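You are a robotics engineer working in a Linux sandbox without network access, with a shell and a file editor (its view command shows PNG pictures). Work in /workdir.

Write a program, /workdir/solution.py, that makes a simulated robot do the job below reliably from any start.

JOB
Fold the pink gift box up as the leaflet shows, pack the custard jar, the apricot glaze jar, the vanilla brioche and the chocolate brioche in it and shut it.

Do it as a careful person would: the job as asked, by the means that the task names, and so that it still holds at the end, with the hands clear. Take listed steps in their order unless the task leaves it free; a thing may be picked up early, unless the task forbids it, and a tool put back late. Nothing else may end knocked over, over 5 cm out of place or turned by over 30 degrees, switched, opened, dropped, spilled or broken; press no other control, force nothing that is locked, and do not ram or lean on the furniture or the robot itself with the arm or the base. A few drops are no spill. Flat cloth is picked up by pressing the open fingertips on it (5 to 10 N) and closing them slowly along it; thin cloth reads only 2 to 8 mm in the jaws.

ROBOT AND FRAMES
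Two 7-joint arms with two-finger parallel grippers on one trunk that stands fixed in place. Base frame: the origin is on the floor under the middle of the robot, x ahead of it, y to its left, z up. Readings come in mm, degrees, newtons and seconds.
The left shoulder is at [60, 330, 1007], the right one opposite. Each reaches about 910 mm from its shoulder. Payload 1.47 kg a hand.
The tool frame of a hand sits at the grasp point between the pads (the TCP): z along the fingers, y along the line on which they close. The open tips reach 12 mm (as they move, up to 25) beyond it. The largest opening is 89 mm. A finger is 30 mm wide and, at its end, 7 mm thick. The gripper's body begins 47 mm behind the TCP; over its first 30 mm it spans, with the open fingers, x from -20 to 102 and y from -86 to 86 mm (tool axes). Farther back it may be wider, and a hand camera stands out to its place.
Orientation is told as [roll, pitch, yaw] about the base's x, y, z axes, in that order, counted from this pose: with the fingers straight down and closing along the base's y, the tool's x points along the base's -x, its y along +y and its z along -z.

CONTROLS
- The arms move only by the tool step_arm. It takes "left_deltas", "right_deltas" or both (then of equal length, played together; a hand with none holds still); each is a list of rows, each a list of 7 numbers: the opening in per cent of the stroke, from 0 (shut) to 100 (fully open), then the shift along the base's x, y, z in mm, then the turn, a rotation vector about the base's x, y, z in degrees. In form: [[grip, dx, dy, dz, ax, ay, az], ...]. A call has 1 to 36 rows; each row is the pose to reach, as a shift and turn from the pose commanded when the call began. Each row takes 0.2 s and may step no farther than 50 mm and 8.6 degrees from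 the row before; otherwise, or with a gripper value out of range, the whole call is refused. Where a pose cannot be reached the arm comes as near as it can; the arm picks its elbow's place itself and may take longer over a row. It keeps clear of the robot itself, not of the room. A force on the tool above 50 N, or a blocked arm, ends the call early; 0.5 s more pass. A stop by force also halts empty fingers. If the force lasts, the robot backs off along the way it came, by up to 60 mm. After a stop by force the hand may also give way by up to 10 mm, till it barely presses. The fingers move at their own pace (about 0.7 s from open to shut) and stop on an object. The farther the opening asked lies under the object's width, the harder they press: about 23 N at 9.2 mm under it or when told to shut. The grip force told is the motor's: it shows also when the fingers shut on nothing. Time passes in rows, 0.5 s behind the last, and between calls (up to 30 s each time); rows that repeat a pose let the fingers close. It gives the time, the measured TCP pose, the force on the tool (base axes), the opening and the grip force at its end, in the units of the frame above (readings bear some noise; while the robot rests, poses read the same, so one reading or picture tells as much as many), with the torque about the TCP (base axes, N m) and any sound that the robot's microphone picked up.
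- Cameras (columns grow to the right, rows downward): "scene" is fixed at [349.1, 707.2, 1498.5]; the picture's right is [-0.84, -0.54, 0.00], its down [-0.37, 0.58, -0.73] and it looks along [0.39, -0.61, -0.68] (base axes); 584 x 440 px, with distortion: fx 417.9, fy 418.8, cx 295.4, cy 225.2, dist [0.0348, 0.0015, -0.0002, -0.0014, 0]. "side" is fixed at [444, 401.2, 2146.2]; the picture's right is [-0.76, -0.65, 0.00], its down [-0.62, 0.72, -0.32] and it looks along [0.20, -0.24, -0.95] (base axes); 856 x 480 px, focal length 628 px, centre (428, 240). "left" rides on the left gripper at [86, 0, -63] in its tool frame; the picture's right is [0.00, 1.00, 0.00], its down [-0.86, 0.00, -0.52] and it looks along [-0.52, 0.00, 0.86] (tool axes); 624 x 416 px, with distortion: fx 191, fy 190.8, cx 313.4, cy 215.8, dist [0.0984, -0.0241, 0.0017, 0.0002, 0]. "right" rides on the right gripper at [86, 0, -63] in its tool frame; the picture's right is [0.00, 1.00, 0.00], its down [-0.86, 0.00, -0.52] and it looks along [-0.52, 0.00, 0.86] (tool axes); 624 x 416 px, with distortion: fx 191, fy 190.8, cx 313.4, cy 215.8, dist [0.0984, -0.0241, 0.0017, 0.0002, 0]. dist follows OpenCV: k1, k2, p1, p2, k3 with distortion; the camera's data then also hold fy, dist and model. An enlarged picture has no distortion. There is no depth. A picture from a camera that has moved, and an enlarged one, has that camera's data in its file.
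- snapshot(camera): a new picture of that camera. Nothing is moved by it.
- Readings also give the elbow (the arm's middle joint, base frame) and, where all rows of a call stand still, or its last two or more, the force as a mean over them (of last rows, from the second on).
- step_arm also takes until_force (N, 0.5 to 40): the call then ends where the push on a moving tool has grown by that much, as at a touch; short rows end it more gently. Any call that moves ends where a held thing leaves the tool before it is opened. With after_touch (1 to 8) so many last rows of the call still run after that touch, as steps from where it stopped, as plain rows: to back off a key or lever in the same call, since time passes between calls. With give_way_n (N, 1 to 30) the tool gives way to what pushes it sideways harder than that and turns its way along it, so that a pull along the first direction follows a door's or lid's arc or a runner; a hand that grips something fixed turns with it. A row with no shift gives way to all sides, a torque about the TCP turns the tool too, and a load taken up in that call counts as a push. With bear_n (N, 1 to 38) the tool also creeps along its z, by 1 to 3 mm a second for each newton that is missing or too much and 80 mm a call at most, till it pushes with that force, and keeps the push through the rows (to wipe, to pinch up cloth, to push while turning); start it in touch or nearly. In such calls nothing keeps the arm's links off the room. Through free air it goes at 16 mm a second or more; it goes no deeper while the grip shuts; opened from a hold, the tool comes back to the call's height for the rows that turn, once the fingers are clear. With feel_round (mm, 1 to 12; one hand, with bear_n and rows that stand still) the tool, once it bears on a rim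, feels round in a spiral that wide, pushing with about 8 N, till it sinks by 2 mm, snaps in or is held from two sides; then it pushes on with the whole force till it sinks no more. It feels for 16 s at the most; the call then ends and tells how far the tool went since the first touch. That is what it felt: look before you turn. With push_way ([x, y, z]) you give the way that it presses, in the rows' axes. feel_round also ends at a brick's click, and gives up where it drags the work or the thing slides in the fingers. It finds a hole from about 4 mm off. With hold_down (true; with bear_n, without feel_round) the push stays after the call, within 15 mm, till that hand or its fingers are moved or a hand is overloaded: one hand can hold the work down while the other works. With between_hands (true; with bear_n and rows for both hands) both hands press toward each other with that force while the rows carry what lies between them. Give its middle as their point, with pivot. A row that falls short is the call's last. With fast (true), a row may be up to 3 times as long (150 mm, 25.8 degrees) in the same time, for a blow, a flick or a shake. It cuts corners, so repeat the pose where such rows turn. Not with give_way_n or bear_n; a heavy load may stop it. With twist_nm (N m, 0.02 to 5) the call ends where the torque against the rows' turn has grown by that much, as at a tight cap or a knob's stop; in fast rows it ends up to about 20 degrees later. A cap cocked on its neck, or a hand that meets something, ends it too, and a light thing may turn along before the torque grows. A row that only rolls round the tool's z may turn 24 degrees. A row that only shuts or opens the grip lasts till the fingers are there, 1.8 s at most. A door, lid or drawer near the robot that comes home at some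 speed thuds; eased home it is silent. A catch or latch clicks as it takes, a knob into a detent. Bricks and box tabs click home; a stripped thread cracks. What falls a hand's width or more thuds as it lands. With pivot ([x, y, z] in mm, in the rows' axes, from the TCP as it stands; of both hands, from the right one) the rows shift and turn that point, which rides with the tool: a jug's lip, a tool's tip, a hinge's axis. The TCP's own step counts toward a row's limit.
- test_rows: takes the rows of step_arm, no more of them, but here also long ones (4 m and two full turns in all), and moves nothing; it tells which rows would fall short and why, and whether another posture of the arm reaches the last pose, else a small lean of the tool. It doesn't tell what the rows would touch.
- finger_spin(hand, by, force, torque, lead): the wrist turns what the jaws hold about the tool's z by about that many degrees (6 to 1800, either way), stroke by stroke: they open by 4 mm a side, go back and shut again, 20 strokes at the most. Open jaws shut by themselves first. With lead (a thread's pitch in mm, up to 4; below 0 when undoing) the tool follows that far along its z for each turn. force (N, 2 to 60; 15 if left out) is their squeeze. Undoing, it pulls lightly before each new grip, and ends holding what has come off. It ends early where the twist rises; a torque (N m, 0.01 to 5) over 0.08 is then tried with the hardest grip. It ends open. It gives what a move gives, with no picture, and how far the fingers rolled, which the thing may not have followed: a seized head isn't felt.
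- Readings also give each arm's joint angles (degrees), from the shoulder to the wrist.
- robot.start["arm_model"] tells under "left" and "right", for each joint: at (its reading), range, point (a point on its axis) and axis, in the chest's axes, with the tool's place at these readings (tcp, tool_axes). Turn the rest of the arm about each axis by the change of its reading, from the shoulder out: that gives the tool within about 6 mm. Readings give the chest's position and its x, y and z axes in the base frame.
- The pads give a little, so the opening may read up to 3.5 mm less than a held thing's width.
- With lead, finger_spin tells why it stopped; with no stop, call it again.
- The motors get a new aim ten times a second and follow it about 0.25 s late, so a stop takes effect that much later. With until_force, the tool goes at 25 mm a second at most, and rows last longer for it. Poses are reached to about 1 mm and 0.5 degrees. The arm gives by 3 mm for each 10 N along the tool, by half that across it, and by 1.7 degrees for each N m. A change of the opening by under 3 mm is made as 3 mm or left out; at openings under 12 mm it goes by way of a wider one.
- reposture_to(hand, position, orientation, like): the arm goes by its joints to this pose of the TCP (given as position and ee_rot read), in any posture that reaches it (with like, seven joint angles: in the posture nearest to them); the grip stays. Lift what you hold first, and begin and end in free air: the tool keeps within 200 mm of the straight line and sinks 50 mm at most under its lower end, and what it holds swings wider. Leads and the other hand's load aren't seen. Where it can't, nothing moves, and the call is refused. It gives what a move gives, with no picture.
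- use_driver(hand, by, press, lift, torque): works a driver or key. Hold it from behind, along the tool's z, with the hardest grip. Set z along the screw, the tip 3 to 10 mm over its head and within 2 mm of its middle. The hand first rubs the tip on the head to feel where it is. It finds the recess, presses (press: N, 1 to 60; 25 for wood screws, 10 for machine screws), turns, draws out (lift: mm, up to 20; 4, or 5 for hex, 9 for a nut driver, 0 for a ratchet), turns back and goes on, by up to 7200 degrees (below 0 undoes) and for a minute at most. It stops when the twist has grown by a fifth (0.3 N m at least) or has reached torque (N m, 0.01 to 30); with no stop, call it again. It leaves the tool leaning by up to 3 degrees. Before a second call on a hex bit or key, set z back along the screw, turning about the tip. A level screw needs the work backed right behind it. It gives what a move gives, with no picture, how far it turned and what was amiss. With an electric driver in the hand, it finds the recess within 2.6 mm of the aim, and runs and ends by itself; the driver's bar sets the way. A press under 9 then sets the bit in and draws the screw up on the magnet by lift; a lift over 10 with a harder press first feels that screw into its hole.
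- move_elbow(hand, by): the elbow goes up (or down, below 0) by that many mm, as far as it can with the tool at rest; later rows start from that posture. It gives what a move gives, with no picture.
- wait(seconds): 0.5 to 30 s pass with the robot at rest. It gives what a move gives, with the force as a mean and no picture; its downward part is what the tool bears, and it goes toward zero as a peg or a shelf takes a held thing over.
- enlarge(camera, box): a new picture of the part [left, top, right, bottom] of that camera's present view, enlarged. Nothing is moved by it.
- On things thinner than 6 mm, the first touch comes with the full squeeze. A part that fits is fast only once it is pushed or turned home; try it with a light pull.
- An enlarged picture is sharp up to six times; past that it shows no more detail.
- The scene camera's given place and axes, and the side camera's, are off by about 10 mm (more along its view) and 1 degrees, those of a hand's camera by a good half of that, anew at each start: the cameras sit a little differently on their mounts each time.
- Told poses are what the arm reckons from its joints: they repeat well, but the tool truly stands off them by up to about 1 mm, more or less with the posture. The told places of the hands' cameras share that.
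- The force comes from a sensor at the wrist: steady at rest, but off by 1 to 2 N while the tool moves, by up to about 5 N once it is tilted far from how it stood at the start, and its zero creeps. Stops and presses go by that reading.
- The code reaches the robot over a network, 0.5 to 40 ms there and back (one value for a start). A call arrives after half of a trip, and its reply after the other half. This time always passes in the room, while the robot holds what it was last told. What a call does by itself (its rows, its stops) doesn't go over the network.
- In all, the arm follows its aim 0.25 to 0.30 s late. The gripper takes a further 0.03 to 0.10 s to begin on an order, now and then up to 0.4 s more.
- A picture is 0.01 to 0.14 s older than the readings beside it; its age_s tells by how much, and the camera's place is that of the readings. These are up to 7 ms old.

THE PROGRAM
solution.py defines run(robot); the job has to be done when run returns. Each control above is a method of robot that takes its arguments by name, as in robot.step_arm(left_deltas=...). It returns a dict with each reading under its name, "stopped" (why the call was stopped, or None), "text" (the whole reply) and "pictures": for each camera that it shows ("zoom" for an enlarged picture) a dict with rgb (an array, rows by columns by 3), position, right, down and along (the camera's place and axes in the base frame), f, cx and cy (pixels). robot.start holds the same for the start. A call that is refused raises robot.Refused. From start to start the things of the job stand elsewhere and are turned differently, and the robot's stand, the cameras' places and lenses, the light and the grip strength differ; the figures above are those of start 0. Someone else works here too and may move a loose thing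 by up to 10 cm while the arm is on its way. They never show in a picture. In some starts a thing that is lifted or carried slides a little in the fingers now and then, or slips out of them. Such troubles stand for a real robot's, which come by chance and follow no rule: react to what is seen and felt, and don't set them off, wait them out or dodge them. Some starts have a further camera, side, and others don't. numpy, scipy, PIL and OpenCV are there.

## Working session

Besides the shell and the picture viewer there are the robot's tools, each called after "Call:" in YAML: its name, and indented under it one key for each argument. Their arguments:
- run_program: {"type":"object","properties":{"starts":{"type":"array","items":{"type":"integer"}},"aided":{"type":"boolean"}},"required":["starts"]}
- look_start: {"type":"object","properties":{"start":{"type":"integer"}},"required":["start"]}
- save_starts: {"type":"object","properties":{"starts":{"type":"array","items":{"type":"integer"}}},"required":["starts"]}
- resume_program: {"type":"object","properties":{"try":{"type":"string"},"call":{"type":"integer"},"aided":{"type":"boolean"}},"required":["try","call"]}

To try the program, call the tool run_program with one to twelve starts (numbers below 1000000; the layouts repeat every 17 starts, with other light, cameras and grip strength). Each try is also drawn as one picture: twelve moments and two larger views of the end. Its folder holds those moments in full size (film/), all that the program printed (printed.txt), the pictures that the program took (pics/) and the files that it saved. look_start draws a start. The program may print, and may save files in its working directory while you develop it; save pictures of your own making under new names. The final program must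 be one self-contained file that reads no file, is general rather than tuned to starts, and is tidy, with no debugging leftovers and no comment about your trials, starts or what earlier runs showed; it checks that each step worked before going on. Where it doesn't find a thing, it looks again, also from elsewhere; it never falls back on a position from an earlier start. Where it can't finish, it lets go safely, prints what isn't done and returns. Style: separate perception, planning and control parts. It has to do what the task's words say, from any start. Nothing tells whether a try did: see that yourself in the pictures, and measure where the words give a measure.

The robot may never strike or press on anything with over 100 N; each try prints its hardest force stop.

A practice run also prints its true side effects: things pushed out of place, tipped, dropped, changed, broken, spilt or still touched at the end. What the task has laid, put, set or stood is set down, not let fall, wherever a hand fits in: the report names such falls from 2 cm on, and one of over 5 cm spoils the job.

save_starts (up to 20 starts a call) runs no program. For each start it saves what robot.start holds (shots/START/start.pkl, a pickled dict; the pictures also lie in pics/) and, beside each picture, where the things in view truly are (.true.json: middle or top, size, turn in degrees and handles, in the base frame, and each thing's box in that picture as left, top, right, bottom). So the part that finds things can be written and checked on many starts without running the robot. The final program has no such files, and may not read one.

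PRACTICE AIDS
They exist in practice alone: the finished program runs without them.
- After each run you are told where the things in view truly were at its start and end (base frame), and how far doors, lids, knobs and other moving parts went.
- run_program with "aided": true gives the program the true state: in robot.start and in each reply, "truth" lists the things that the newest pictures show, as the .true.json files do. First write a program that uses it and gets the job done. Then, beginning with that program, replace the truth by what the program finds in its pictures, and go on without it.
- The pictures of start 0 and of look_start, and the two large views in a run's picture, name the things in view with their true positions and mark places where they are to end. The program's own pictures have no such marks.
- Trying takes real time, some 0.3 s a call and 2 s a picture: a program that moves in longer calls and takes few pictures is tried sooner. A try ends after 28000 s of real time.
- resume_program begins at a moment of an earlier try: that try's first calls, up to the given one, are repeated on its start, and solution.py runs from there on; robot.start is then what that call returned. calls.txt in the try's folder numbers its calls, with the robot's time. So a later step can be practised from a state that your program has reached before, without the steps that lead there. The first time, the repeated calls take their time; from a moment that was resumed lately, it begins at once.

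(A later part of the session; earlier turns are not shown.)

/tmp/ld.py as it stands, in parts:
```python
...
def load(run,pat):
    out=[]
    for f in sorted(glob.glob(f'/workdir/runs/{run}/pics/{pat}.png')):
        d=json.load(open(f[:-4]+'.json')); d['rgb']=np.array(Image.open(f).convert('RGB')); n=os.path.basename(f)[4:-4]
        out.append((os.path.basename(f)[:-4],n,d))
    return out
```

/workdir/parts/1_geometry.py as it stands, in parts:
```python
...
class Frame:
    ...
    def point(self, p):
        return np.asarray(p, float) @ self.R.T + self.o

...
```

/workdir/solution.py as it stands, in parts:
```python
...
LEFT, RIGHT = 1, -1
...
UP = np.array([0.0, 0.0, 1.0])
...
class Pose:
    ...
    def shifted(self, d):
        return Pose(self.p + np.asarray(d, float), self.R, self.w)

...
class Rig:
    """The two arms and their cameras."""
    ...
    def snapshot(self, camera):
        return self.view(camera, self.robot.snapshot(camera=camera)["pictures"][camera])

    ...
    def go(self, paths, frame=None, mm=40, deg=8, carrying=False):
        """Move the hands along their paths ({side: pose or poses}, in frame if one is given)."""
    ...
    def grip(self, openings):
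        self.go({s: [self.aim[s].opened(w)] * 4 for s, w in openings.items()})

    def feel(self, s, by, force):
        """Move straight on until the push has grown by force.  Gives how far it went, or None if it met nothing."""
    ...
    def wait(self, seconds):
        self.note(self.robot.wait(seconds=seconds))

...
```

View /workdir/runs/088_start105/film.png

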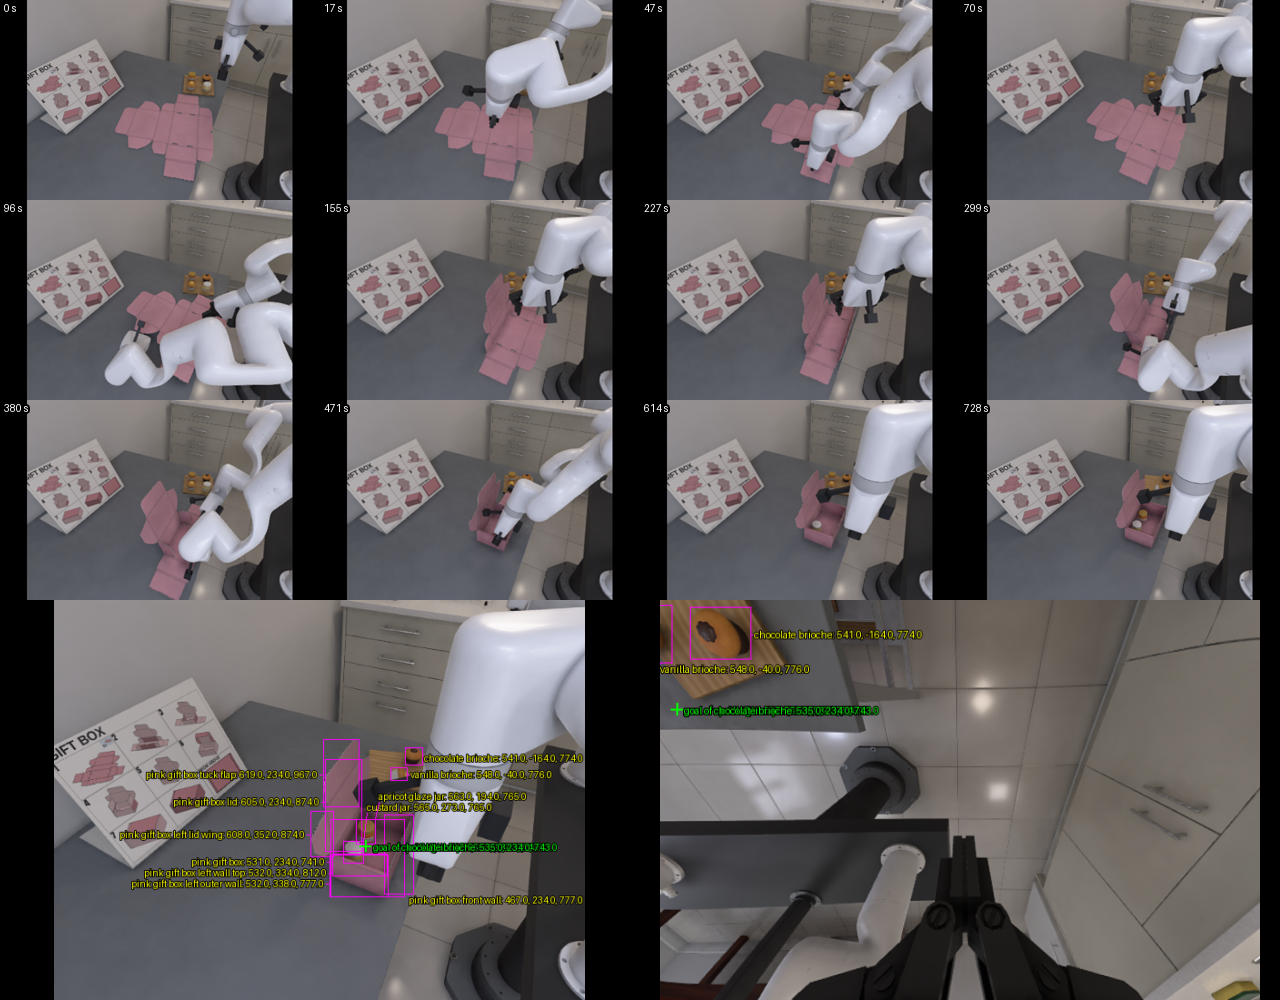

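View /workdir/runs/088_start110/film.png

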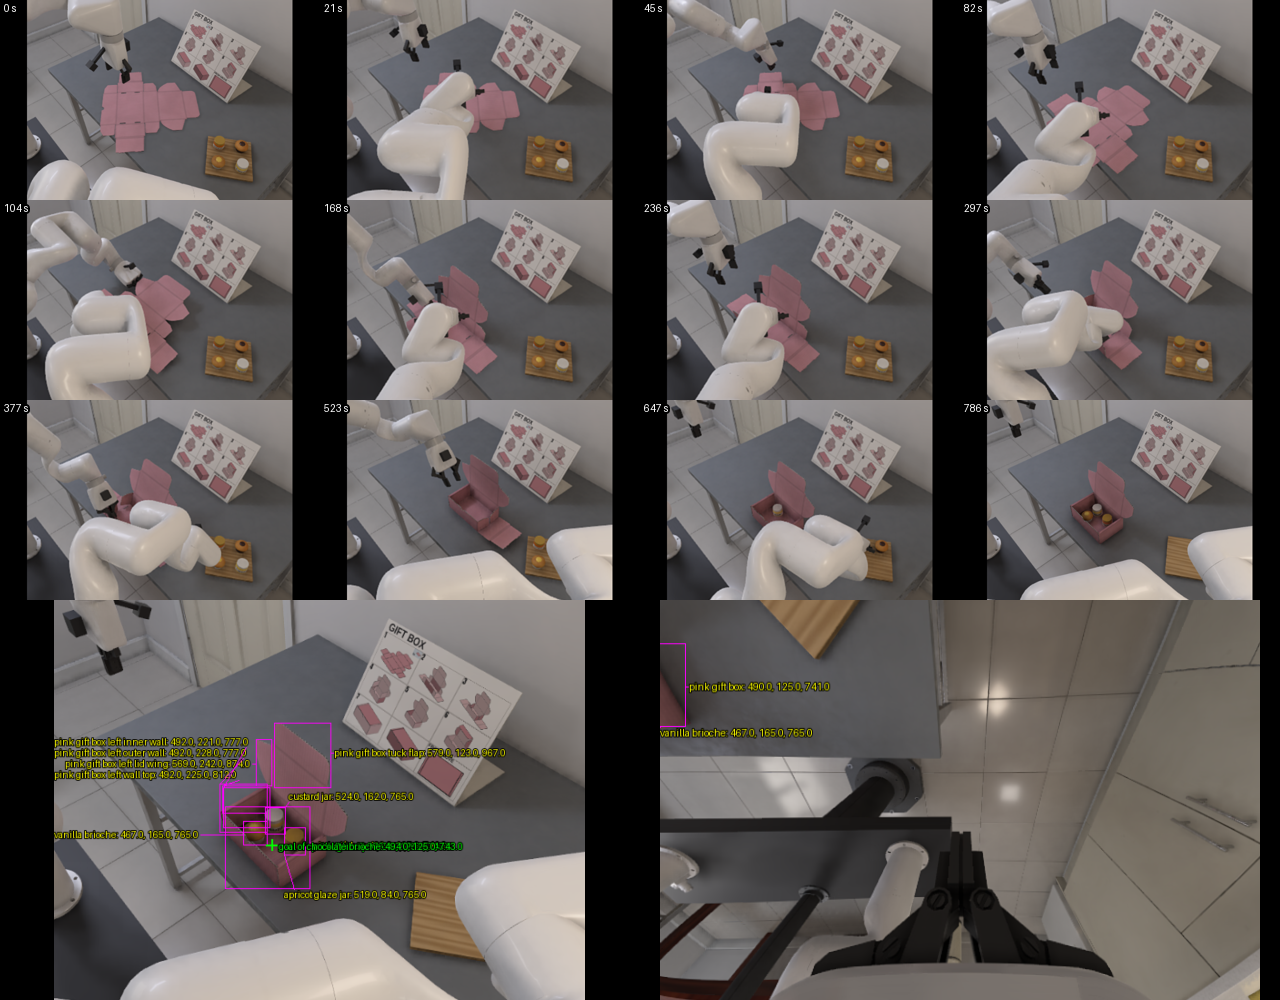

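```bash
cd /workdir && cat sheet.py; ls runs/088_start103/ runs/088_start103/pics/*.png | tail -42 | xargs -n1 basename | tr '\n' ' '; echo; ls runs/088_start105/pics/*.png | tail -32 | xargs -n1 basename | tr '\n' ' '; echo; ls runs/088_start110/pics/*.png | tail -36 | xargs -n1 basename | tr '\n' ' '; grep -n "def grasp_pose" -A75 parts/4_planning.py
```

```text
import sys,glob,os
from PIL import Image, ImageDraw
# sheet.py run_glob cols width [pattern...]
d=sorted(glob.glob('runs/'+sys.argv[1]+'*'))[-1]; cols=int(sys.argv[2]); W=int(sys.argv[3])
fs=sorted(f for f in glob.glob(d+'/pics/*.png') if not os.path.basename(f).startswith('000'))
if len(sys.argv)>4:
    sel=eval(sys.argv[4]); fs=fs[sel] if isinstance(sel,slice) else [fs[i] for i in sel]
H=int(W*0.72); rows=(len(fs)+cols-1)//cols
m=Image.new('RGB',(cols*W,rows*H))
for i,f in enumerate(fs):
    im=Image.open(f).convert('RGB'); s=min(W/im.width,H/im.height); im=im.resize((int(im.width*s),int(im.height*s)),Image.LANCZOS)
    im=im.point(lambda v:int(255*(v/255)**0.8))
    ImageDraw.Draw(im).text((3,3),os.path.basename(f)[:-4],fill=(255,255,0)); m.paste(im,((i%cols)*W,(i//cols)*H))
m.save('view/s.png'); print(len(fs))
366_right.png 376_left.png 377_right.png 378_zoom.png 381_right.png 384_right.png 388_right.png 400_left.png 401_right.png 402_zoom.png 404_right.png 407_right.png 409_right.png 412_right.png 414_right.png 416_right.png 420_left.png 421_right.png 422_zoom.png 424_right.png 427_right.png 429_right.png 431_right.png 433_right.png 435_right.png 439_left.png 440_right.png 441_zoom.png 443_right.png 446_right.png 449_right.png 451_right.png 453_right.png 455_right.png : calls.txt film film.png pics printed.txt solution.py 
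330_right.png 342_left.png 343_right.png 344_zoom.png 346_right.png 349_right.png 353_right.png 363_left.png 364_right.png 365_zoom.png 367_right.png 370_right.png 372_right.png 375_right.png 379_right.png 383_left.png 384_right.png 385_zoom.png 387_right.png 390_right.png 392_right.png 394_right.png 398_right.png 402_left.png 403_right.png 404_zoom.png 406_right.png 409_right.png 412_right.png 415_right.png 417_right.png 419_right.png 
346_right.png 349_right.png 353_right.png 364_left.png 365_right.png 366_zoom.png 368_right.png 372_right.png 376_right.png 384_left.png 385_right.png 386_zoom.png 388_right.png 392_right.png 394_right.png 396_right.png 398_right.png 400_right.png 404_left.png 405_right.png 406_zoom.png 408_right.png 411_right.png 413_right.png 415_right.png 419_right.png 421_right.png 425_left.png 426_right.png 427_zoom.png 429_right.png 432_right.png 434_right.png 436_right.png 438_right.png 440_right.png 217:def grasp_pose(foot, azimuth, tilt, opening):
218-    """The pads on either side of an item that stands at foot."""
219-    R = axes(lean(azimuth, tilt), (cos(azimuth), sin(azimuth), 0))
220-    return Pose(np.asarray(foot, float) + 27 * UP - R[:, 2] * (tip_length(50) - 10), R, opening)
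221-
222-
223-def lid_frame(panel, lid, angle=0.0):
224-    """Rotation and shift of the lid, or of a flap of it folded by angle, on the finished box."""
225-    return panel_frames({"back": 89.5, panel: angle, "lid": lid})[panel]
226-
227-
228-def panel_pinch(frame, spot, back, camera, opening):
229-    R, t = frame
230-    return hand(R @ vec(*spot, MID) + t, -R @ vec(*back, 0), R @ vec(*camera, 0)).opened(opening)
231-
232-
233-def tuck_pinch(lid, angle, opening=0.0):
234-    """The right hand's jaws round the tuck flap's right corner."""
235-    return panel_pinch(lid_frame("tuck", lid, angle), (294, -58), (cos(50), -sin(50)), (-sin(50), -cos(50)), opening)
236-
237-
238-def wing_turn(box, angle, opening=0.0):
239-    """The left hand's jaws round the left wing of the unfinished box."""
240-    frame = panel_frames({**box.values, ("wing", LEFT): angle})["wing", LEFT]
241-    return panel_pinch(frame, (212, 132), (sin(74), cos(74)), (-cos(74), sin(74)), opening)
242-
243-
244-def wing_pinch(s, lid, angle, opening=0.0):
245-    return panel_pinch(lid_frame(("wing", s), lid, angle), (212, 134 * s), (sin(58), s * cos(58)),
246-                       (cos(58), -s * sin(58)), opening)
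247-
248-
249-PAD_END = np.array([(k * x, y, z) for x, y, z in ((12, 0, -1), (16, 0, -4), (12, 6, 0), (16, 6, -4))
250-                    for k in (1, -1)], float)
251-
252-
253-def lid_corner(s, lid, opening=50, gap=0.0, out=0.0):
254-    """One finger gap behind the lid, the other on the wing, which it folds in as out goes to nought."""
255-    R, t = lid_frame("lid", lid)
256-    follow = lid_frame("lid", -8 + 0.4 * (lid + 8))[0]
257-    tool = axes(-follow @ vec(cos(25), s * sin(25), 0), follow @ vec(-sin(25), s * cos(25), -1))
258-    pad = (PAD_END + (0, opening / 2, 0)) * (1, -np.sign(tool[1, 1] * s), 1) @ tool.T
259-    spot = R @ vec(134 + np.interp(lid, [0, 55], [104, 84]), s * (56.5 + out), -gap) + t
260-    return hand(spot - pad[np.argmax(pad @ R[:, 2])], tool[:, 2], tool[:, 0], opening)
261-
262-
263-def tuck_push(lid, angle, radius):
264-    R, t = lid_frame("tuck", lid, angle)
265-    z = lean(40, 58)
266-    return against(R @ vec(258 + radius, -30, 0) + t, R[:, 2], z, np.cross(z, (0, 1, 0)))
267-
268-
269-def lid_lean(lid):
270-    """The right hand's shut fingertips on the inside of the open lid."""
271-    R, t = lid_frame("lid", lid)
272-    z = lean(25, 65)
273-    return against(R @ vec(234, -30, CARD) + t, -R[:, 2], z, np.cross(z, UP))
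274-
275-
276-LID_HINGE = vec(64.6, 0, 71.5)
277-
278-
279-def lid_spot(lid, radius):
280-    return LID_HINGE + radius * vec(-sin(lid), 0, cos(lid))
281-
282-
283-def lid_press(lid):
284-    """The left hand's shut fingertips on the outside of the lid."""
285-    normal = vec(cos(lid), 0, sin(lid))
286-    return against(lid_spot(lid, 104) + (0, 12, 0) + MID * normal, -normal, *from_side(LEFT, 30, -10))
287-
288-
289-def lid_follower(pose):
290-    """For fingertips that bear on the half-shut lid in this pose: the lid's angle, and their pose at any other."""
291-    u, _, z = pose.p - lid_press(50).p + lid_spot(50, 104) - LID_HINGE
292-    lid, radius = np.degrees(np.arctan2(-u, z)), np.hypot(u, z)
```

```bash
cd /workdir && cat > ms.py <<'E'
import sys
from PIL import Image, ImageDraw
# ms.py cols width run/pic ...
cols,W=int(sys.argv[1]),int(sys.argv[2]); fs=sys.argv[3:]
H=int(W*416/624); rows=(len(fs)+cols-1)//cols; m=Image.new('RGB',(cols*W,rows*H))
import glob
for i,f in enumerate(fs):
    r,p=f.split('/'); g=glob.glob(f'runs/{r}/pics/{p}*.png')[0]
    im=Image.open(g).convert('RGB'); s=min(W/im.width,H/im.height); im=im.resize((int(im.width*s),int(im.height*s)),Image.LANCZOS).point(lambda v:int(255*(v/255)**0.8))
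    ImageDraw.Draw(im).text((3,3),f,fill=(255,255,0)); m.paste(im,((i%cols)*W,(i//cols)*H))
m.save('view/s.png')
E
python3 ms.py 3 624 088_start103/407 088_start103/409 088_start103/414 088_start105/372 088_start105/375 088_start105/379 088_start110/368 088_start110/372 088_start110/376; sed -n 292,428p parts/4_planning.py
```

```text
    lid, radius = np.degrees(np.arctan2(-u, z)), np.hypot(u, z)
    return lid, lambda angle: pose.shifted(lid_spot(angle, radius) - lid_spot(lid, radius))


# ======================================================================================
# Planning: where to work, and in which posture of the arm
# ======================================================================================

def board_gap(board, points):
    """How far each point lies outside the board, seen from above."""
    outline = board.astype(np.float32)
    return np.array([-cv2.pointPolygonTest(outline, (float(p[0]), float(p[1])), True) for p in points])


def clear_of_board(board, box, poses=(), margin=12):
    """Whether the box's low parts, and hands in these poses, keep off the board and the things on it."""
    top = box["z"] + BOARD_HEIGHT + ITEM_HEIGHT + 8
    points = outline_points(box.frames(), box.frame.o + 1000 * UP)[0]
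    balls = np.vstack([np.column_stack([points[::2], np.full(len(points[::2]), margin)])]
                      + [hand_balls(box.frame.pose(q)) - (0, 0, 0, 8) for q in poses])
    balls = balls[balls[:, 2] - balls[:, 3] < top]
    return (board_gap(board, balls) > balls[:, 3]).all()


def working_spot(table, board, box, inward, ahead=(0, 0), poses=(), margin=12):
    """A place square to the table's edge, as near the right arm as the board allows.

    It lies inward of the edge and at least this far ahead of the robot (in the middle, on the left).
    """
    for y in np.arange(120, 450, 5.0):
        x = max(inward, np.interp(y, [130, 340], ahead) - table.o[0])
        spot = Frame(*table.point((x, y, 0)), table.yaw)
        if all(clear_of_board(board, box.at(Frame(*(spot.o + (0, more, 0)), spot.yaw)), poses, margin)
               for more in (0, 40, 80)):
            return spot
    raise Trouble("there is no room beside the board")


def slide_path(board, box, goal):
    """Frames along which the box can slide to goal without meeting the board."""
    start, end = (vec(f.o[0], f.o[1], f.yaw) for f in (box.frame, goal))
    end[2] = start[2] + wrap(end[2] - start[2])
    for detour in (0, 30, 60, 90, 130):
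        places = [start + t * (end - start) + (0, detour * np.sin(np.pi * t) ** 0.5, 0) for t in np.linspace(0.1, 1, 10)]
        path = [Frame(x, y, box["z"], yaw) for x, y, yaw in places]
        if all(clear_of_board(board, box.at(f), margin=6) for f in path[1:]):
            break
    return path


def grasp_azimuths(item, foot, shoulder, obstacles):
    """From where to take the item, the best first: as near the arm's own direction as these points allow."""
    plain = np.degrees(np.arctan2(*(foot - shoulder)[1::-1]))

    def cost(turn):
        pose = grasp_pose(foot, plain + turn, item.tilt, item.width + 22)
        balls = np.vstack([hand_balls(pose.shifted(up * UP)) for up in (0, 35, 70)])
        gaps = np.linalg.norm(balls[:, None, :3] - obstacles, axis=2) - balls[:, 3:]
        cramped = max(320 - np.linalg.norm(pose.backed(247).p - shoulder), 0)
        return abs(turn - 4) / 12 + max(6 - gaps.min(), 0) + cramped / 10

    return [plain + turn for turn in sorted(range(-80, 81, 10), key=cost)[:4]]


def carry_path(item, foot, azimuth, frame):
    """From above the item's foot round the front of the open lid, to just above its place in the box at frame."""
    u, v = item.slot
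    lifted = grasp_pose((*foot[:2], frame.o[2] + 75), azimuth, item.tilt, item.squeeze)
    aside = lifted.shifted(frame.R @ (0, min(-240 - frame.local(lifted.p)[1], 0), 3))
    route = [(-25, -220, 88), (-25, v, 88), (min(u, 21), v, 80), (u, v, 52), (u, v, 15)]
    return [lifted, aside] + [frame.pose(grasp_pose(p, 0, item.tilt, item.squeeze)) for p in route]


def item_points(item, foot):
    turn = np.arange(0, 360, 20)
    rim = np.column_stack([cos(turn), sin(turn), 0 * turn]) * item.width / 2
    return np.vstack([foot + rim + z * UP for z in (15, 38)])


def box_points(box, step=12):
    """Points spread over all panels."""
    points = []
    for name, (R, t) in box.frames().items():
        outline = np.array(PANELS[name][3], np.float32)
        spans = (sweep(low, high, step) for low, high in zip(outline.min(axis=0), outline.max(axis=0)))
        points += [R @ vec(*p, MID) + t for p in itertools.product(*spans) if cv2.pointPolygonTest(outline, p, False) >= 0]
    return np.array(points)


class Arm:
    """The kinematics of one arm, from the robot's own model."""

    def __init__(self, model, chest, turn):
        self.at, self.range = np.array(model["at"], float), np.array(model["range"], float)
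        self.points = np.array(model["point"]) @ turn.T + chest
        self.axes = np.array(model["axis"]) @ turn.T
        self.tcp, self.tool = turn @ model["tcp"] + chest, turn @ np.array(model["tool_axes"]).T
        self.shoulder = self.points[0]

    def span(self, pose):
        """How far the wrist is from the shoulder."""
        return np.linalg.norm(pose.backed(247).p - self.shoulder)

    def forward(self, joints):
        R, t, points, directions = np.eye(3), np.zeros(3), [], []
        for point, axis, angle in zip(self.points, self.axes, joints - self.at):
            points.append(R @ point + t)
            directions.append(R @ axis)
            turn = rot(axis, angle)
            R, t = R @ turn, R @ (point - turn @ point) + t
        return R @ self.tcp + t, R @ self.tool, np.array(points), np.array(directions)

    def solve(self, pose, joints):
        """Joint angles for the pose, near these and with the same third one, or None."""
        joints, free = np.array(joints, float), np.arange(7) != 2
        for _ in range(40):
            p, R, points, directions = self.forward(joints)
            miss = np.r_[pose.p - p, 200 * np.radians(to_rotvec(pose.R @ R.T))]
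            if np.linalg.norm(miss) < 1:
                joints = wrap(joints)
                return joints if (abs(joints - self.range.mean(axis=1)) < np.ptp(self.range, axis=1) / 2 - 3).all() else None
            slope = np.vstack([np.cross(directions, p - points).T, 200 * directions.T]) * free
            step = np.degrees(slope.T @ np.linalg.solve(slope @ slope.T + 100 * np.eye(6), miss))
            joints += step * min(1, 25 / abs(step).max())
        return None

    def postures(self, pose):
        """Postures that reach the pose, the plainest first: elbow up, wrist unturned."""
        reach = pose.backed(247).p - self.shoulder
        azimuth, found = np.degrees(np.arctan2(reach[1], reach[0])), []
        for swivel in (0, 30, -30, 60, -60):
            some = [self.solve(pose, (azimuth - swivel, 10, swivel, 100, roll, bend, 0))
                    for roll, bend in ((0, 70), (0, -40), (100, 50), (-100, 50))]
            for joints in sorted((j for j in some if j is not None), key=lambda j: abs(j[4])):
                if all(abs(joints - other).max() > 10 for other in found):
                    found.append(joints)
                    yield joints
```

View /workdir/view/s.png

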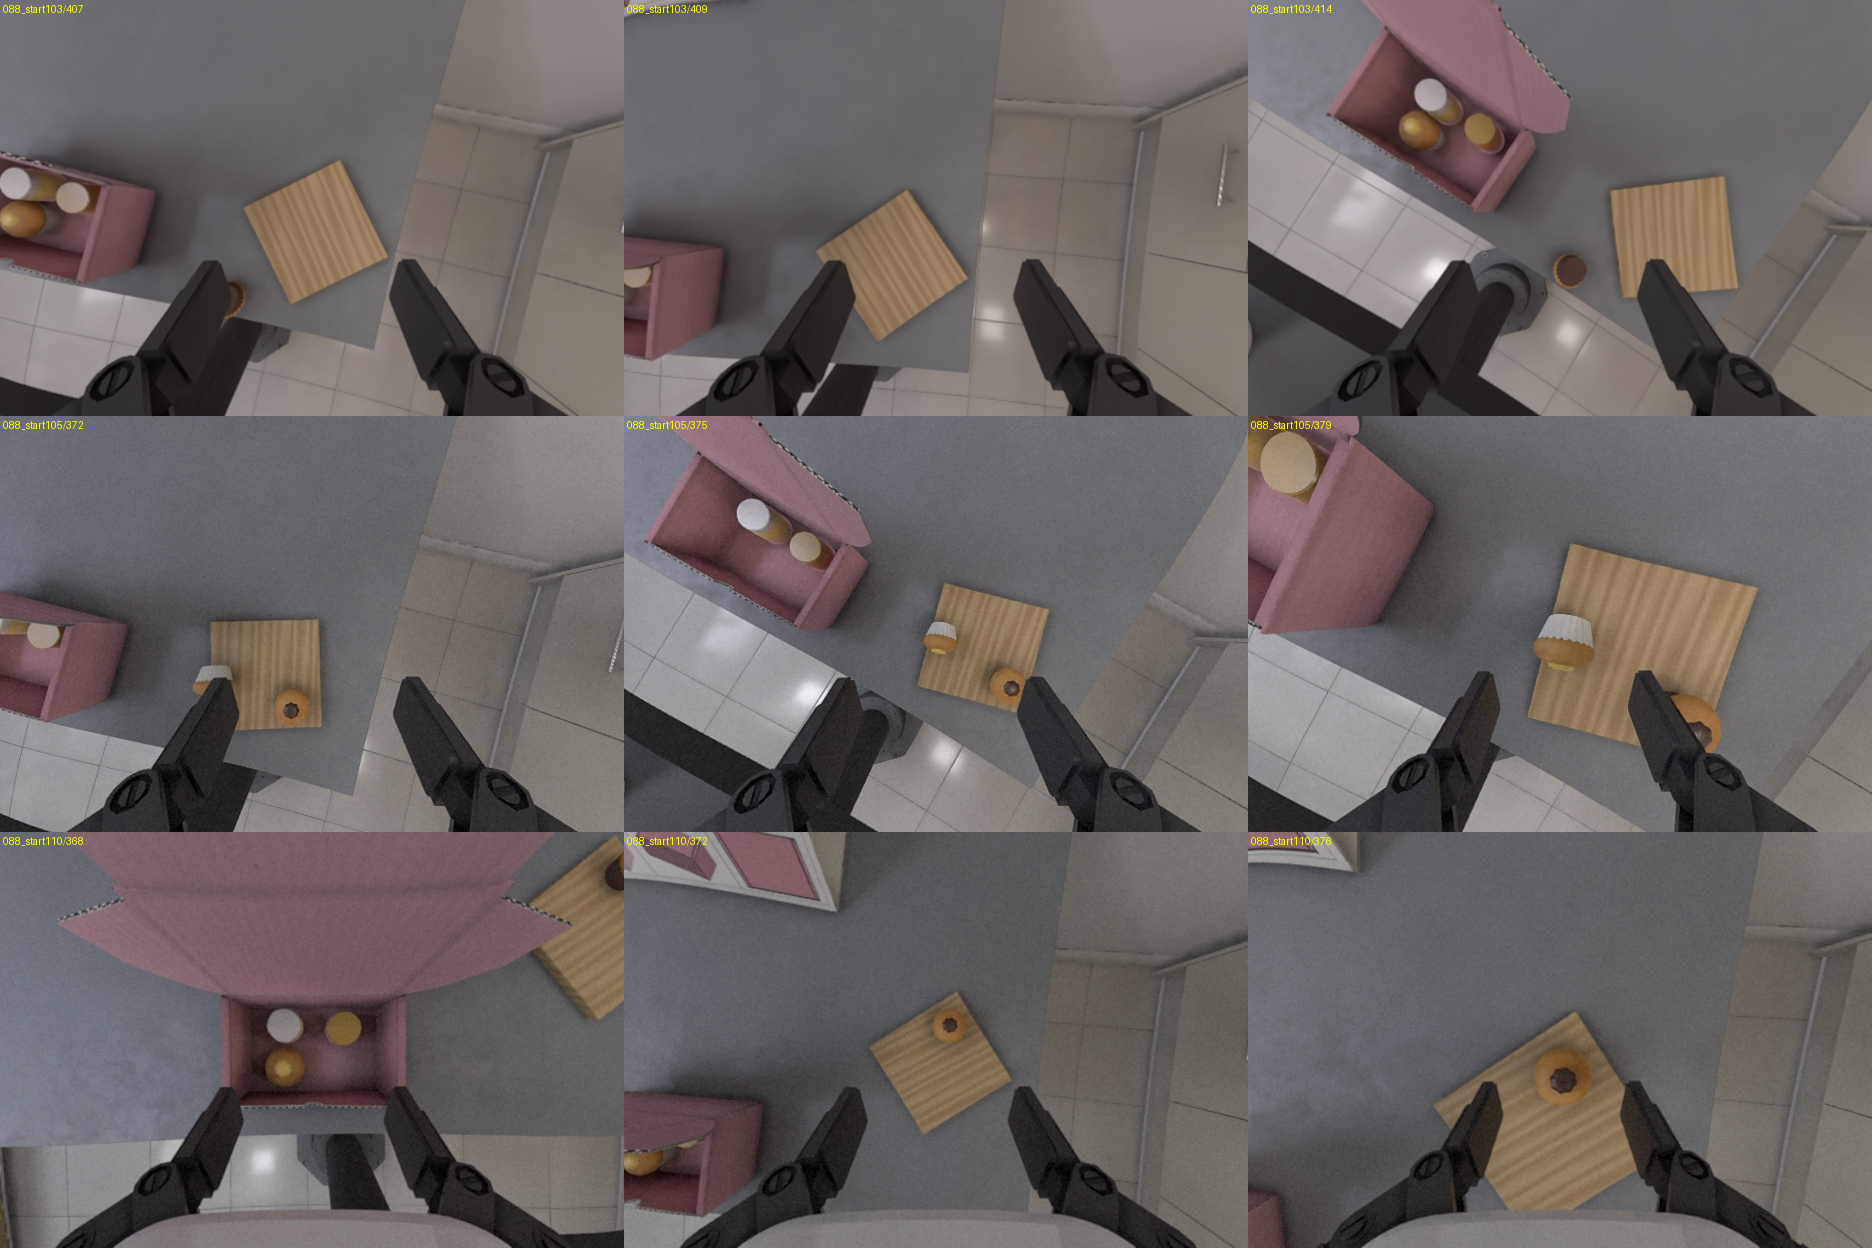

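```bash
cd /workdir; sed -n 1,216p parts/1_geometry.py | grep -n "def hand_balls" -B12 -A32; grep -n "def hand_balls" -B14 -A25 parts/[24]_*.py
```

```text
parts/4_planning.py-1-
parts/4_planning.py-2-
parts/4_planning.py-3-# ======================================================================================
parts/4_planning.py-4-# Planning: the shape of a hand, and its poses in the box's frame
parts/4_planning.py-5-# ======================================================================================
parts/4_planning.py-6-
parts/4_planning.py:7:def hand_balls(pose):
parts/4_planning.py-8-    """Balls (x, y, z, radius) that cover a hand and its wrist."""
parts/4_planning.py-9-    half, tip = pose.w / 2, tip_length(pose.w)
parts/4_planning.py-10-    balls = [(0, 0, -68, 24), (-41, 0, -93, 24), (0, 0, -145, 46), (0, 0, -195, 46), (0, 0, -247, 52),
parts/4_planning.py-11-             (90, 0, -71, 28), (58, 0, -96, 14)]
parts/4_planning.py-12-    for k in (1, -1):
parts/4_planning.py-13-        balls += [(0, k * (half + 4), tip - 10, 14), (0, k * (half + 6), tip - 32, 17),
parts/4_planning.py-14-                  (0, k * (half + 19), tip - 56, 19), (0, k * 30, -68, 24), (0, k * 21, -105, 33)]
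parts/4_planning.py-15-    balls = np.array(balls, float)
parts/4_planning.py-16-    return np.column_stack([balls[:, :3] @ pose.R.T + pose.p, balls[:, 3]])
parts/4_planning.py-17-
parts/4_planning.py-18-
parts/4_planning.py-19-def hand(tip, z, x, opening=0.0):
parts/4_planning.py-20-    """The pose that has the middle between the fingertips at tip."""
parts/4_planning.py-21-    R = axes(z, x)
parts/4_planning.py-22-    return Pose(np.asarray(tip, float) - R[:, 2] * tip_length(opening), R, opening)
parts/4_planning.py-23-
parts/4_planning.py-24-
parts/4_planning.py-25-def nearest_spot(points, direction):
parts/4_planning.py-26-    """Of a fingertip's corners, where it first meets a surface when moved along direction."""
parts/4_planning.py-27-    ahead = points @ direction
parts/4_planning.py-28-    weight = np.exp((ahead - ahead.max()) / 3)
parts/4_planning.py-29-    spot = weight @ points / weight.sum()
parts/4_planning.py-30-    return spot + direction * (ahead.max() - spot @ direction)
parts/4_planning.py-31-
parts/4_planning.py-32-
```

```bash
cd /workdir && sed -n 325,362p runs/088_start103/calls.txt | tr '\n' ';'; echo; sed -n 305,335p runs/088_start105/calls.txt | tr '\n' ';'; echo; sed -n 322,352p runs/088_start110/calls.txt| tr '\n' ';'; head -3 runs/088_start110/calls.txt; ls shots/0 shots/0/pics; python3 -c "
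import json,glob
for f in glob.glob('shots/0/pics/*right*.true.json')+glob.glob('shots/0/pics/*side*.true.json'):
    d=json.load(open(f))
    for t in (d if isinstance(d,list) else d['things']):
        if 'jar' in t['name'] or 'brioche' in t['name'] or 'board' in t['name']: print(t)
" | head -12
```

```text
325 682.8 s step_arm;326 688.0 s step_arm;327 689.7 s step_arm;328 690.7 s step_arm;329 695.6 s step_arm;330 697.5 s step_arm;331 699.0 s step_arm;332 700.6 s step_arm;333 703.7 s step_arm;334 703.7 s snapshot;335 703.8 s snapshot;336 703.8 s enlarge;337 706.8 s step_arm;338 706.9 s snapshot;339 707.7 s step_arm;340 710.1 s step_arm;341 710.1 s snapshot;342 711.8 s step_arm;343 711.8 s test_rows;344 712.8 s step_arm;345 712.8 s snapshot;346 713.6 s step_arm;347 718.7 s step_arm;348 721.3 s step_arm;349 722.9 s step_arm;350 724.5 s step_arm;351 725.4 s step_arm;352 728.5 s step_arm;353 729.8 s step_arm;354 731.0 s step_arm;355 733.6 s step_arm;356 735.2 s reposture_to;357 735.2 s snapshot;358 735.2 s snapshot;359 735.2 s enlarge;360 738.0 s step_arm;361 738.0 s snapshot;362 738.9 s step_arm;
305 653.0 s step_arm;306 653.0 s snapshot;307 654.5 s step_arm;308 654.5 s test_rows;309 655.5 s step_arm;310 655.5 s snapshot;311 656.3 s step_arm;312 661.4 s step_arm;313 663.2 s step_arm;314 664.1 s step_arm;315 666.1 s step_arm;316 667.4 s step_arm;317 668.6 s step_arm;318 671.1 s step_arm;319 672.6 s reposture_to;320 672.7 s snapshot;321 672.7 s snapshot;322 672.7 s enlarge;323 675.5 s step_arm;324 675.5 s snapshot;325 676.4 s step_arm;326 678.5 s step_arm;327 678.5 s snapshot;328 680.0 s step_arm;329 680.0 s snapshot;330 681.4 s step_arm;331 681.4 s snapshot;332 683.1 s step_arm;333 683.1 s test_rows;334 684.0 s step_arm;335 684.1 s snapshot;
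322 697.9 s enlarge;323 700.7 s step_arm;324 700.7 s snapshot;325 701.6 s step_arm;326 704.2 s step_arm;327 705.7 s reposture_to;328 705.7 s snapshot;329 708.1 s step_arm;330 708.1 s test_rows;331 709.9 s step_arm;332 709.9 s snapshot;333 710.8 s step_arm;334 716.0 s step_arm;335 717.8 s step_arm;336 719.2 s step_arm;337 720.8 s step_arm;338 723.3 s step_arm;339 723.3 s snapshot;340 723.4 s snapshot;341 723.4 s enlarge;342 726.1 s step_arm;343 726.1 s snapshot;344 727.1 s step_arm;345 729.7 s step_arm;346 731.3 s reposture_to;347 731.3 s snapshot;348 732.9 s step_arm;349 732.9 s snapshot;350 734.5 s step_arm;351 734.5 s snapshot;352 737.2 s step_arm;1 0.1 s snapshot
2 0.1 s snapshot
3 0.2 s snapshot
shots/0:
pics
start.pkl

shots/0/pics:
000_left.json
000_left.png
000_left.true.json
000_right.json
000_right.png
000_right.true.json
000_scene.json
000_scene.png
000_scene.true.json
000_side.json
000_side.png
000_side.true.json
{'name': 'custard jar', 'centre': [673.0, -223.0, 774.0], 'size': [45.0, 45.0, 44.0], 'yaw': -175.0, 'tilt': 0, 'foot_top_z': [752.0, 796.0], 'box': [319, 255, 336, 279]}
{'name': 'apricot glaze jar', 'centre': [771.0, -304.0, 774.0], 'size': [45.0, 45.0, 44.0], 'yaw': -175.0, 'tilt': 0, 'foot_top_z': [752.0, 796.0], 'box': [290, 281, 306, 304]}
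{'name': 'vanilla brioche', 'centre': [762.0, -215.0, 774.0], 'size': [54.0, 54.0, 44.0], 'yaw': 5.0, 'tilt': 0, 'foot_top_z': [752.0, 796.0], 'box': [320, 279, 339, 299]}
{'name': 'chocolate brioche', 'centre': [681.0, -313.0, 774.0], 'size': [54.0, 54.0, 44.0], 'yaw': 5.0, 'tilt': 0, 'foot_top_z': [752.0, 796.0], 'box': [284, 259, 304, 280]}
{'name': 'custard jar', 'centre': [673.0, -223.0, 774.0], 'size': [45.0, 45.0, 44.0], 'yaw': -175.0, 'tilt': 0, 'foot_top_z': [752.0, 796.0], 'box': [514, 159, 535, 183]}
{'name': 'apricot glaze jar', 'centre': [771.0, -304.0, 774.0], 'size': [45.0, 45.0, 44.0], 'yaw': -175.0, 'tilt': 0, 'foot_top_z': [752.0, 796.0], 'box': [503, 113, 523, 136]}
{'name': 'vanilla brioche', 'centre': [762.0, -215.0, 774.0], 'size': [54.0, 54.0, 44.0], 'yaw': 5.0, 'tilt': 0, 'foot_top_z': [752.0, 796.0], 'box': [482, 140, 504, 162]}
{'name': 'chocolate brioche', 'centre': [681.0, -313.0, 774.0], 'size': [54.0, 54.0, 44.0], 'yaw': 5.0, 'tilt': 0, 'foot_top_z': [752.0, 796.0], 'box': [533, 132, 556, 155]}
```

```bash
cd /workdir
cat > /tmp/e1.py <<'E'

class Talk:
    def __init__(s,r): s.r=r; s.start=r.start; s.Refused=r.Refused
    def __getattr__(s,name):
        def call(**k):
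            r=getattr(s.r,name)(**k)
            if name in("step_arm","wait"):
                ex=[l for l in r["text"].split("\n") if ("heard" in l or "stopped" in l or "out of reach" in l or "slid" in l)]
                print(name,"t%.1f"%r["time"],"w",r["right_opening"],"g",r["right_gripper_force"],"F",r["right_wrist_force"],"p",r["right_position"],ex)
            for t in r.get("truth") or []:
                if "chocolate" in t["name"]: print("    ",t["centre"],t["tilt"],t["yaw"])
            return r
        return call
def run(robot):
    rig=Rig(Talk(robot))
    rig.feel(RIGHT,-45*UP,4); rig.snapshot("right")
    rig.grip({RIGHT:45}); rig.snapshot("right")
    rig.wait(1)
    rig.go({RIGHT: rig.aim[RIGHT].shifted(8 * UP)}, mm=4, carrying=True); rig.snapshot("right")
    for i in range(3):
        rig.go({RIGHT: rig.aim[RIGHT].shifted(20 * UP)}, mm=20, carrying=True); rig.snapshot("right")
    rig.wait(3); rig.snapshot("right")
E
cat parts/[1-7]_*.py /tmp/e1.py > solution.py
```

```text
(no output)
```

Call:
resume_program:
  try: "088_start110"
  call: 333
  aided: true

```text
start 110: the program ran to its end; ended at 726 s after 15 calls; force stops 0; side effects: gb chocolate is still touched; picture: runs/089_start110/film.png
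truly, at the start (base frame, mm): pink gift box middle [523.0, 218.0, 741.0], turned -128.0 degrees; custard jar middle [641.0, -337.0, 774.0], turned -53.0 degrees; pink gift box inside top [526.0, 215.0, 743.0], turned -128.0 degrees; apricot glaze jar middle [658.0, -211.0, 774.0], turned -53.0 degrees; vanilla brioche middle [587.0, -266.0, 774.0], turned 127.0 degrees; chocolate brioche middle [713.0, -282.0, 774.0], turned 127.0 degrees; pink gift box right outer wall middle [437.0, 108.0, 741.0], turned to 0.0 degrees (shut 90.0, open 0.0); pink gift box right wall top middle [414.0, 77.0, 741.0], turned to 0.0 degrees (shut 90.0, open 0.0); pink gift box right front ear middle [366.0, 176.0, 741.0], turned to -0.0 degrees (shut 90.0, open 0.0); pink gift box right inner wall middle [390.0, 47.0, 741.0], turned to 0.0 degrees (shut 90.0, open 0.0); pink gift box right back ear middle [521.0, 56.0, 741.0], turned to 0.0 degrees (shut 90.0, open 0.0); pink gift box front wall middle [444.0, 279.0, 741.0], turned to 0.0 degrees (shut 90.0, open 0.0); pink gift box back wall middle [601.0, 157.0, 741.0], turned to -0.0 degrees (shut 90.0, open 0.0); pink gift box right lid wing middle [606.0, 3.0, 741.0], turned to 0.0 degrees (shut 90.0, open 0.0); pink gift box lid middle [679.0, 97.0, 741.0], turned to 0.0 degrees (shut 90.0, open 0.0); pink gift box left outer wall middle [608.0, 328.0, 741.0], turned to 0.0 degrees (shut 90.0, open 0.0)
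truly, at the end (base frame, mm): pink gift box middle [490.0, 125.0, 741.0], turned -91.0 degrees; custard jar middle [524.0, 162.0, 765.0], turned -51.0 degrees; pink gift box inside top [494.0, 125.0, 743.0], turned -91.0 degrees; apricot glaze jar middle [519.0, 84.0, 765.0], turned -64.0 degrees; vanilla brioche middle [467.0, 165.0, 765.0], turned 121.0 degrees; chocolate brioche middle [713.0, -282.0, 841.0], turned 128.0 degrees; small serving board middle [650.0, -274.0, 746.0], turned -53.0 degrees; pink gift box right lid wing middle [562.0, 5.0, 875.0], turned to 0.0 degrees (shut 90.0, open 0.0); pink gift box right back ear middle [524.0, 24.0, 776.0], turned to 89.6 degrees (shut 90.0, open 0.0); pink gift box left lid wing middle [569.0, 242.0, 874.0], turned to -4.9 degrees (shut 90.0, open 0.0); pink gift box right wall top middle [488.0, 25.0, 812.0], turned to 93.3 degrees (shut 90.0, open 0.0); pink gift box right outer wall middle [488.0, 21.0, 777.0], turned to 89.6 degrees (shut 90.0, open 0.0); pink gift box right inner wall middle [488.0, 28.0, 777.0], turned to 86.1 degrees (shut 90.0, open 0.0); pink gift box left wall top middle [492.0, 225.0, 812.0], turned to 93.6 degrees (shut 90.0, open 0.0); pink gift box right front ear middle [454.0, 25.0, 775.0], turned to 89.6 degrees (shut 90.0, open 0.0); pink gift box left front ear middle [457.0, 225.0, 775.0], turned to 89.6 degrees (shut 90.0, open 0.0)
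truly, parts that move: pink gift box right outer wall turns from 90 (shut) to 0 (open) degrees: 0 at the start, 0 to 90.4 on the way, 89.6 at the end; pink gift box right wall top turns from 90 (shut) to 0 (open) degrees: 0 at the start, 0 to 98.9 on the way, 93.3 at the end; pink gift box right front ear turns from 90 (shut) to 0 (open) degrees: -0 at the start, -2.2 to 143 on the way, 89.6 at the end; pink gift box right inner wall turns from 90 (shut) to 0 (open) degrees: 0 at the start, 0 to 100.4 on the way, 86.1 at the end; pink gift box right back ear turns from 90 (shut) to 0 (open) degrees: 0 at the start, -1.1 to 142.2 on the way, 89.6 at the end; pink gift box front wall turns from 90 (shut) to 0 (open) degrees: 0 at the start, -4.6 to 135.5 on the way, 90.4 at the end; pink gift box back wall turns from 90 (shut) to 0 (open) degrees: -0 at the start, -0.9 to 138 on the way, 89.3 at the end; pink gift box right lid wing turns from 90 (shut) to 0 (open) degrees: 0 at the start, 0 to 0 on the way, 0 at the end
step_arm t716.0 w 76.0 g 0.0 F [-0.9, 0.2, -1.3] p [707.2, -283.6, 790.9] []
     [713.0, -282.0, 774.0] 0 127.0
     [713.0, -282.0, 774.0] 0 127.0
step_arm t717.6 w 44.4 g 6.0 F [-1.2, 0.1, 0.2] p [707.1, -283.5, 791.6] []
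     [713.0, -282.0, 774.0] 0 128.0
     [713.0, -282.0, 774.0] 0 128.0
wait t719.2 w 44.4 g 6.6 F [-0.8, 0.1, 0.6] p [707.1, -283.5, 791.6] []
     [713.0, -282.0, 774.0] 0 128.0
step_arm t720.2 w 44.4 g 6.2 F [-1.1, 0.0, -1.8] p [707.3, -283.5, 798.5] []
     [713.0, -282.0, 781.0] 0 128.0
     [713.0, -282.0, 781.0] 0 128.0
step_arm t721.0 w 44.4 g 5.5 F [-1.1, 0.3, -2.0] p [706.7, -283.6, 818.1] []
     [713.0, -282.0, 800.0] 0 128.0
     [713.0, -282.0, 801.0] 0 128.0
step_arm t721.9 w 44.4 g 5.3 F [-1.0, 0.3, -2.3] p [706.9, -283.5, 838.3] []
     [713.0, -282.0, 821.0] 0 128.0
     [713.0, -282.0, 821.0] 0 128.0
step_arm t722.7 w 44.4 g 5.9 F [-0.7, 0.1, -2.0] p [706.7, -283.7, 858.0] []
     [713.0, -282.0, 840.0] 0 128.0
     [713.0, -282.0, 841.0] 0 128.0
wait t726.3 w 44.4 g 6.1 F [-0.9, 0.4, -1.9] p [707.0, -283.7, 858.8] []
     [713.0, -282.0, 841.0] 0 128.0
     [713.0, -282.0, 841.0] 0 128.0
```

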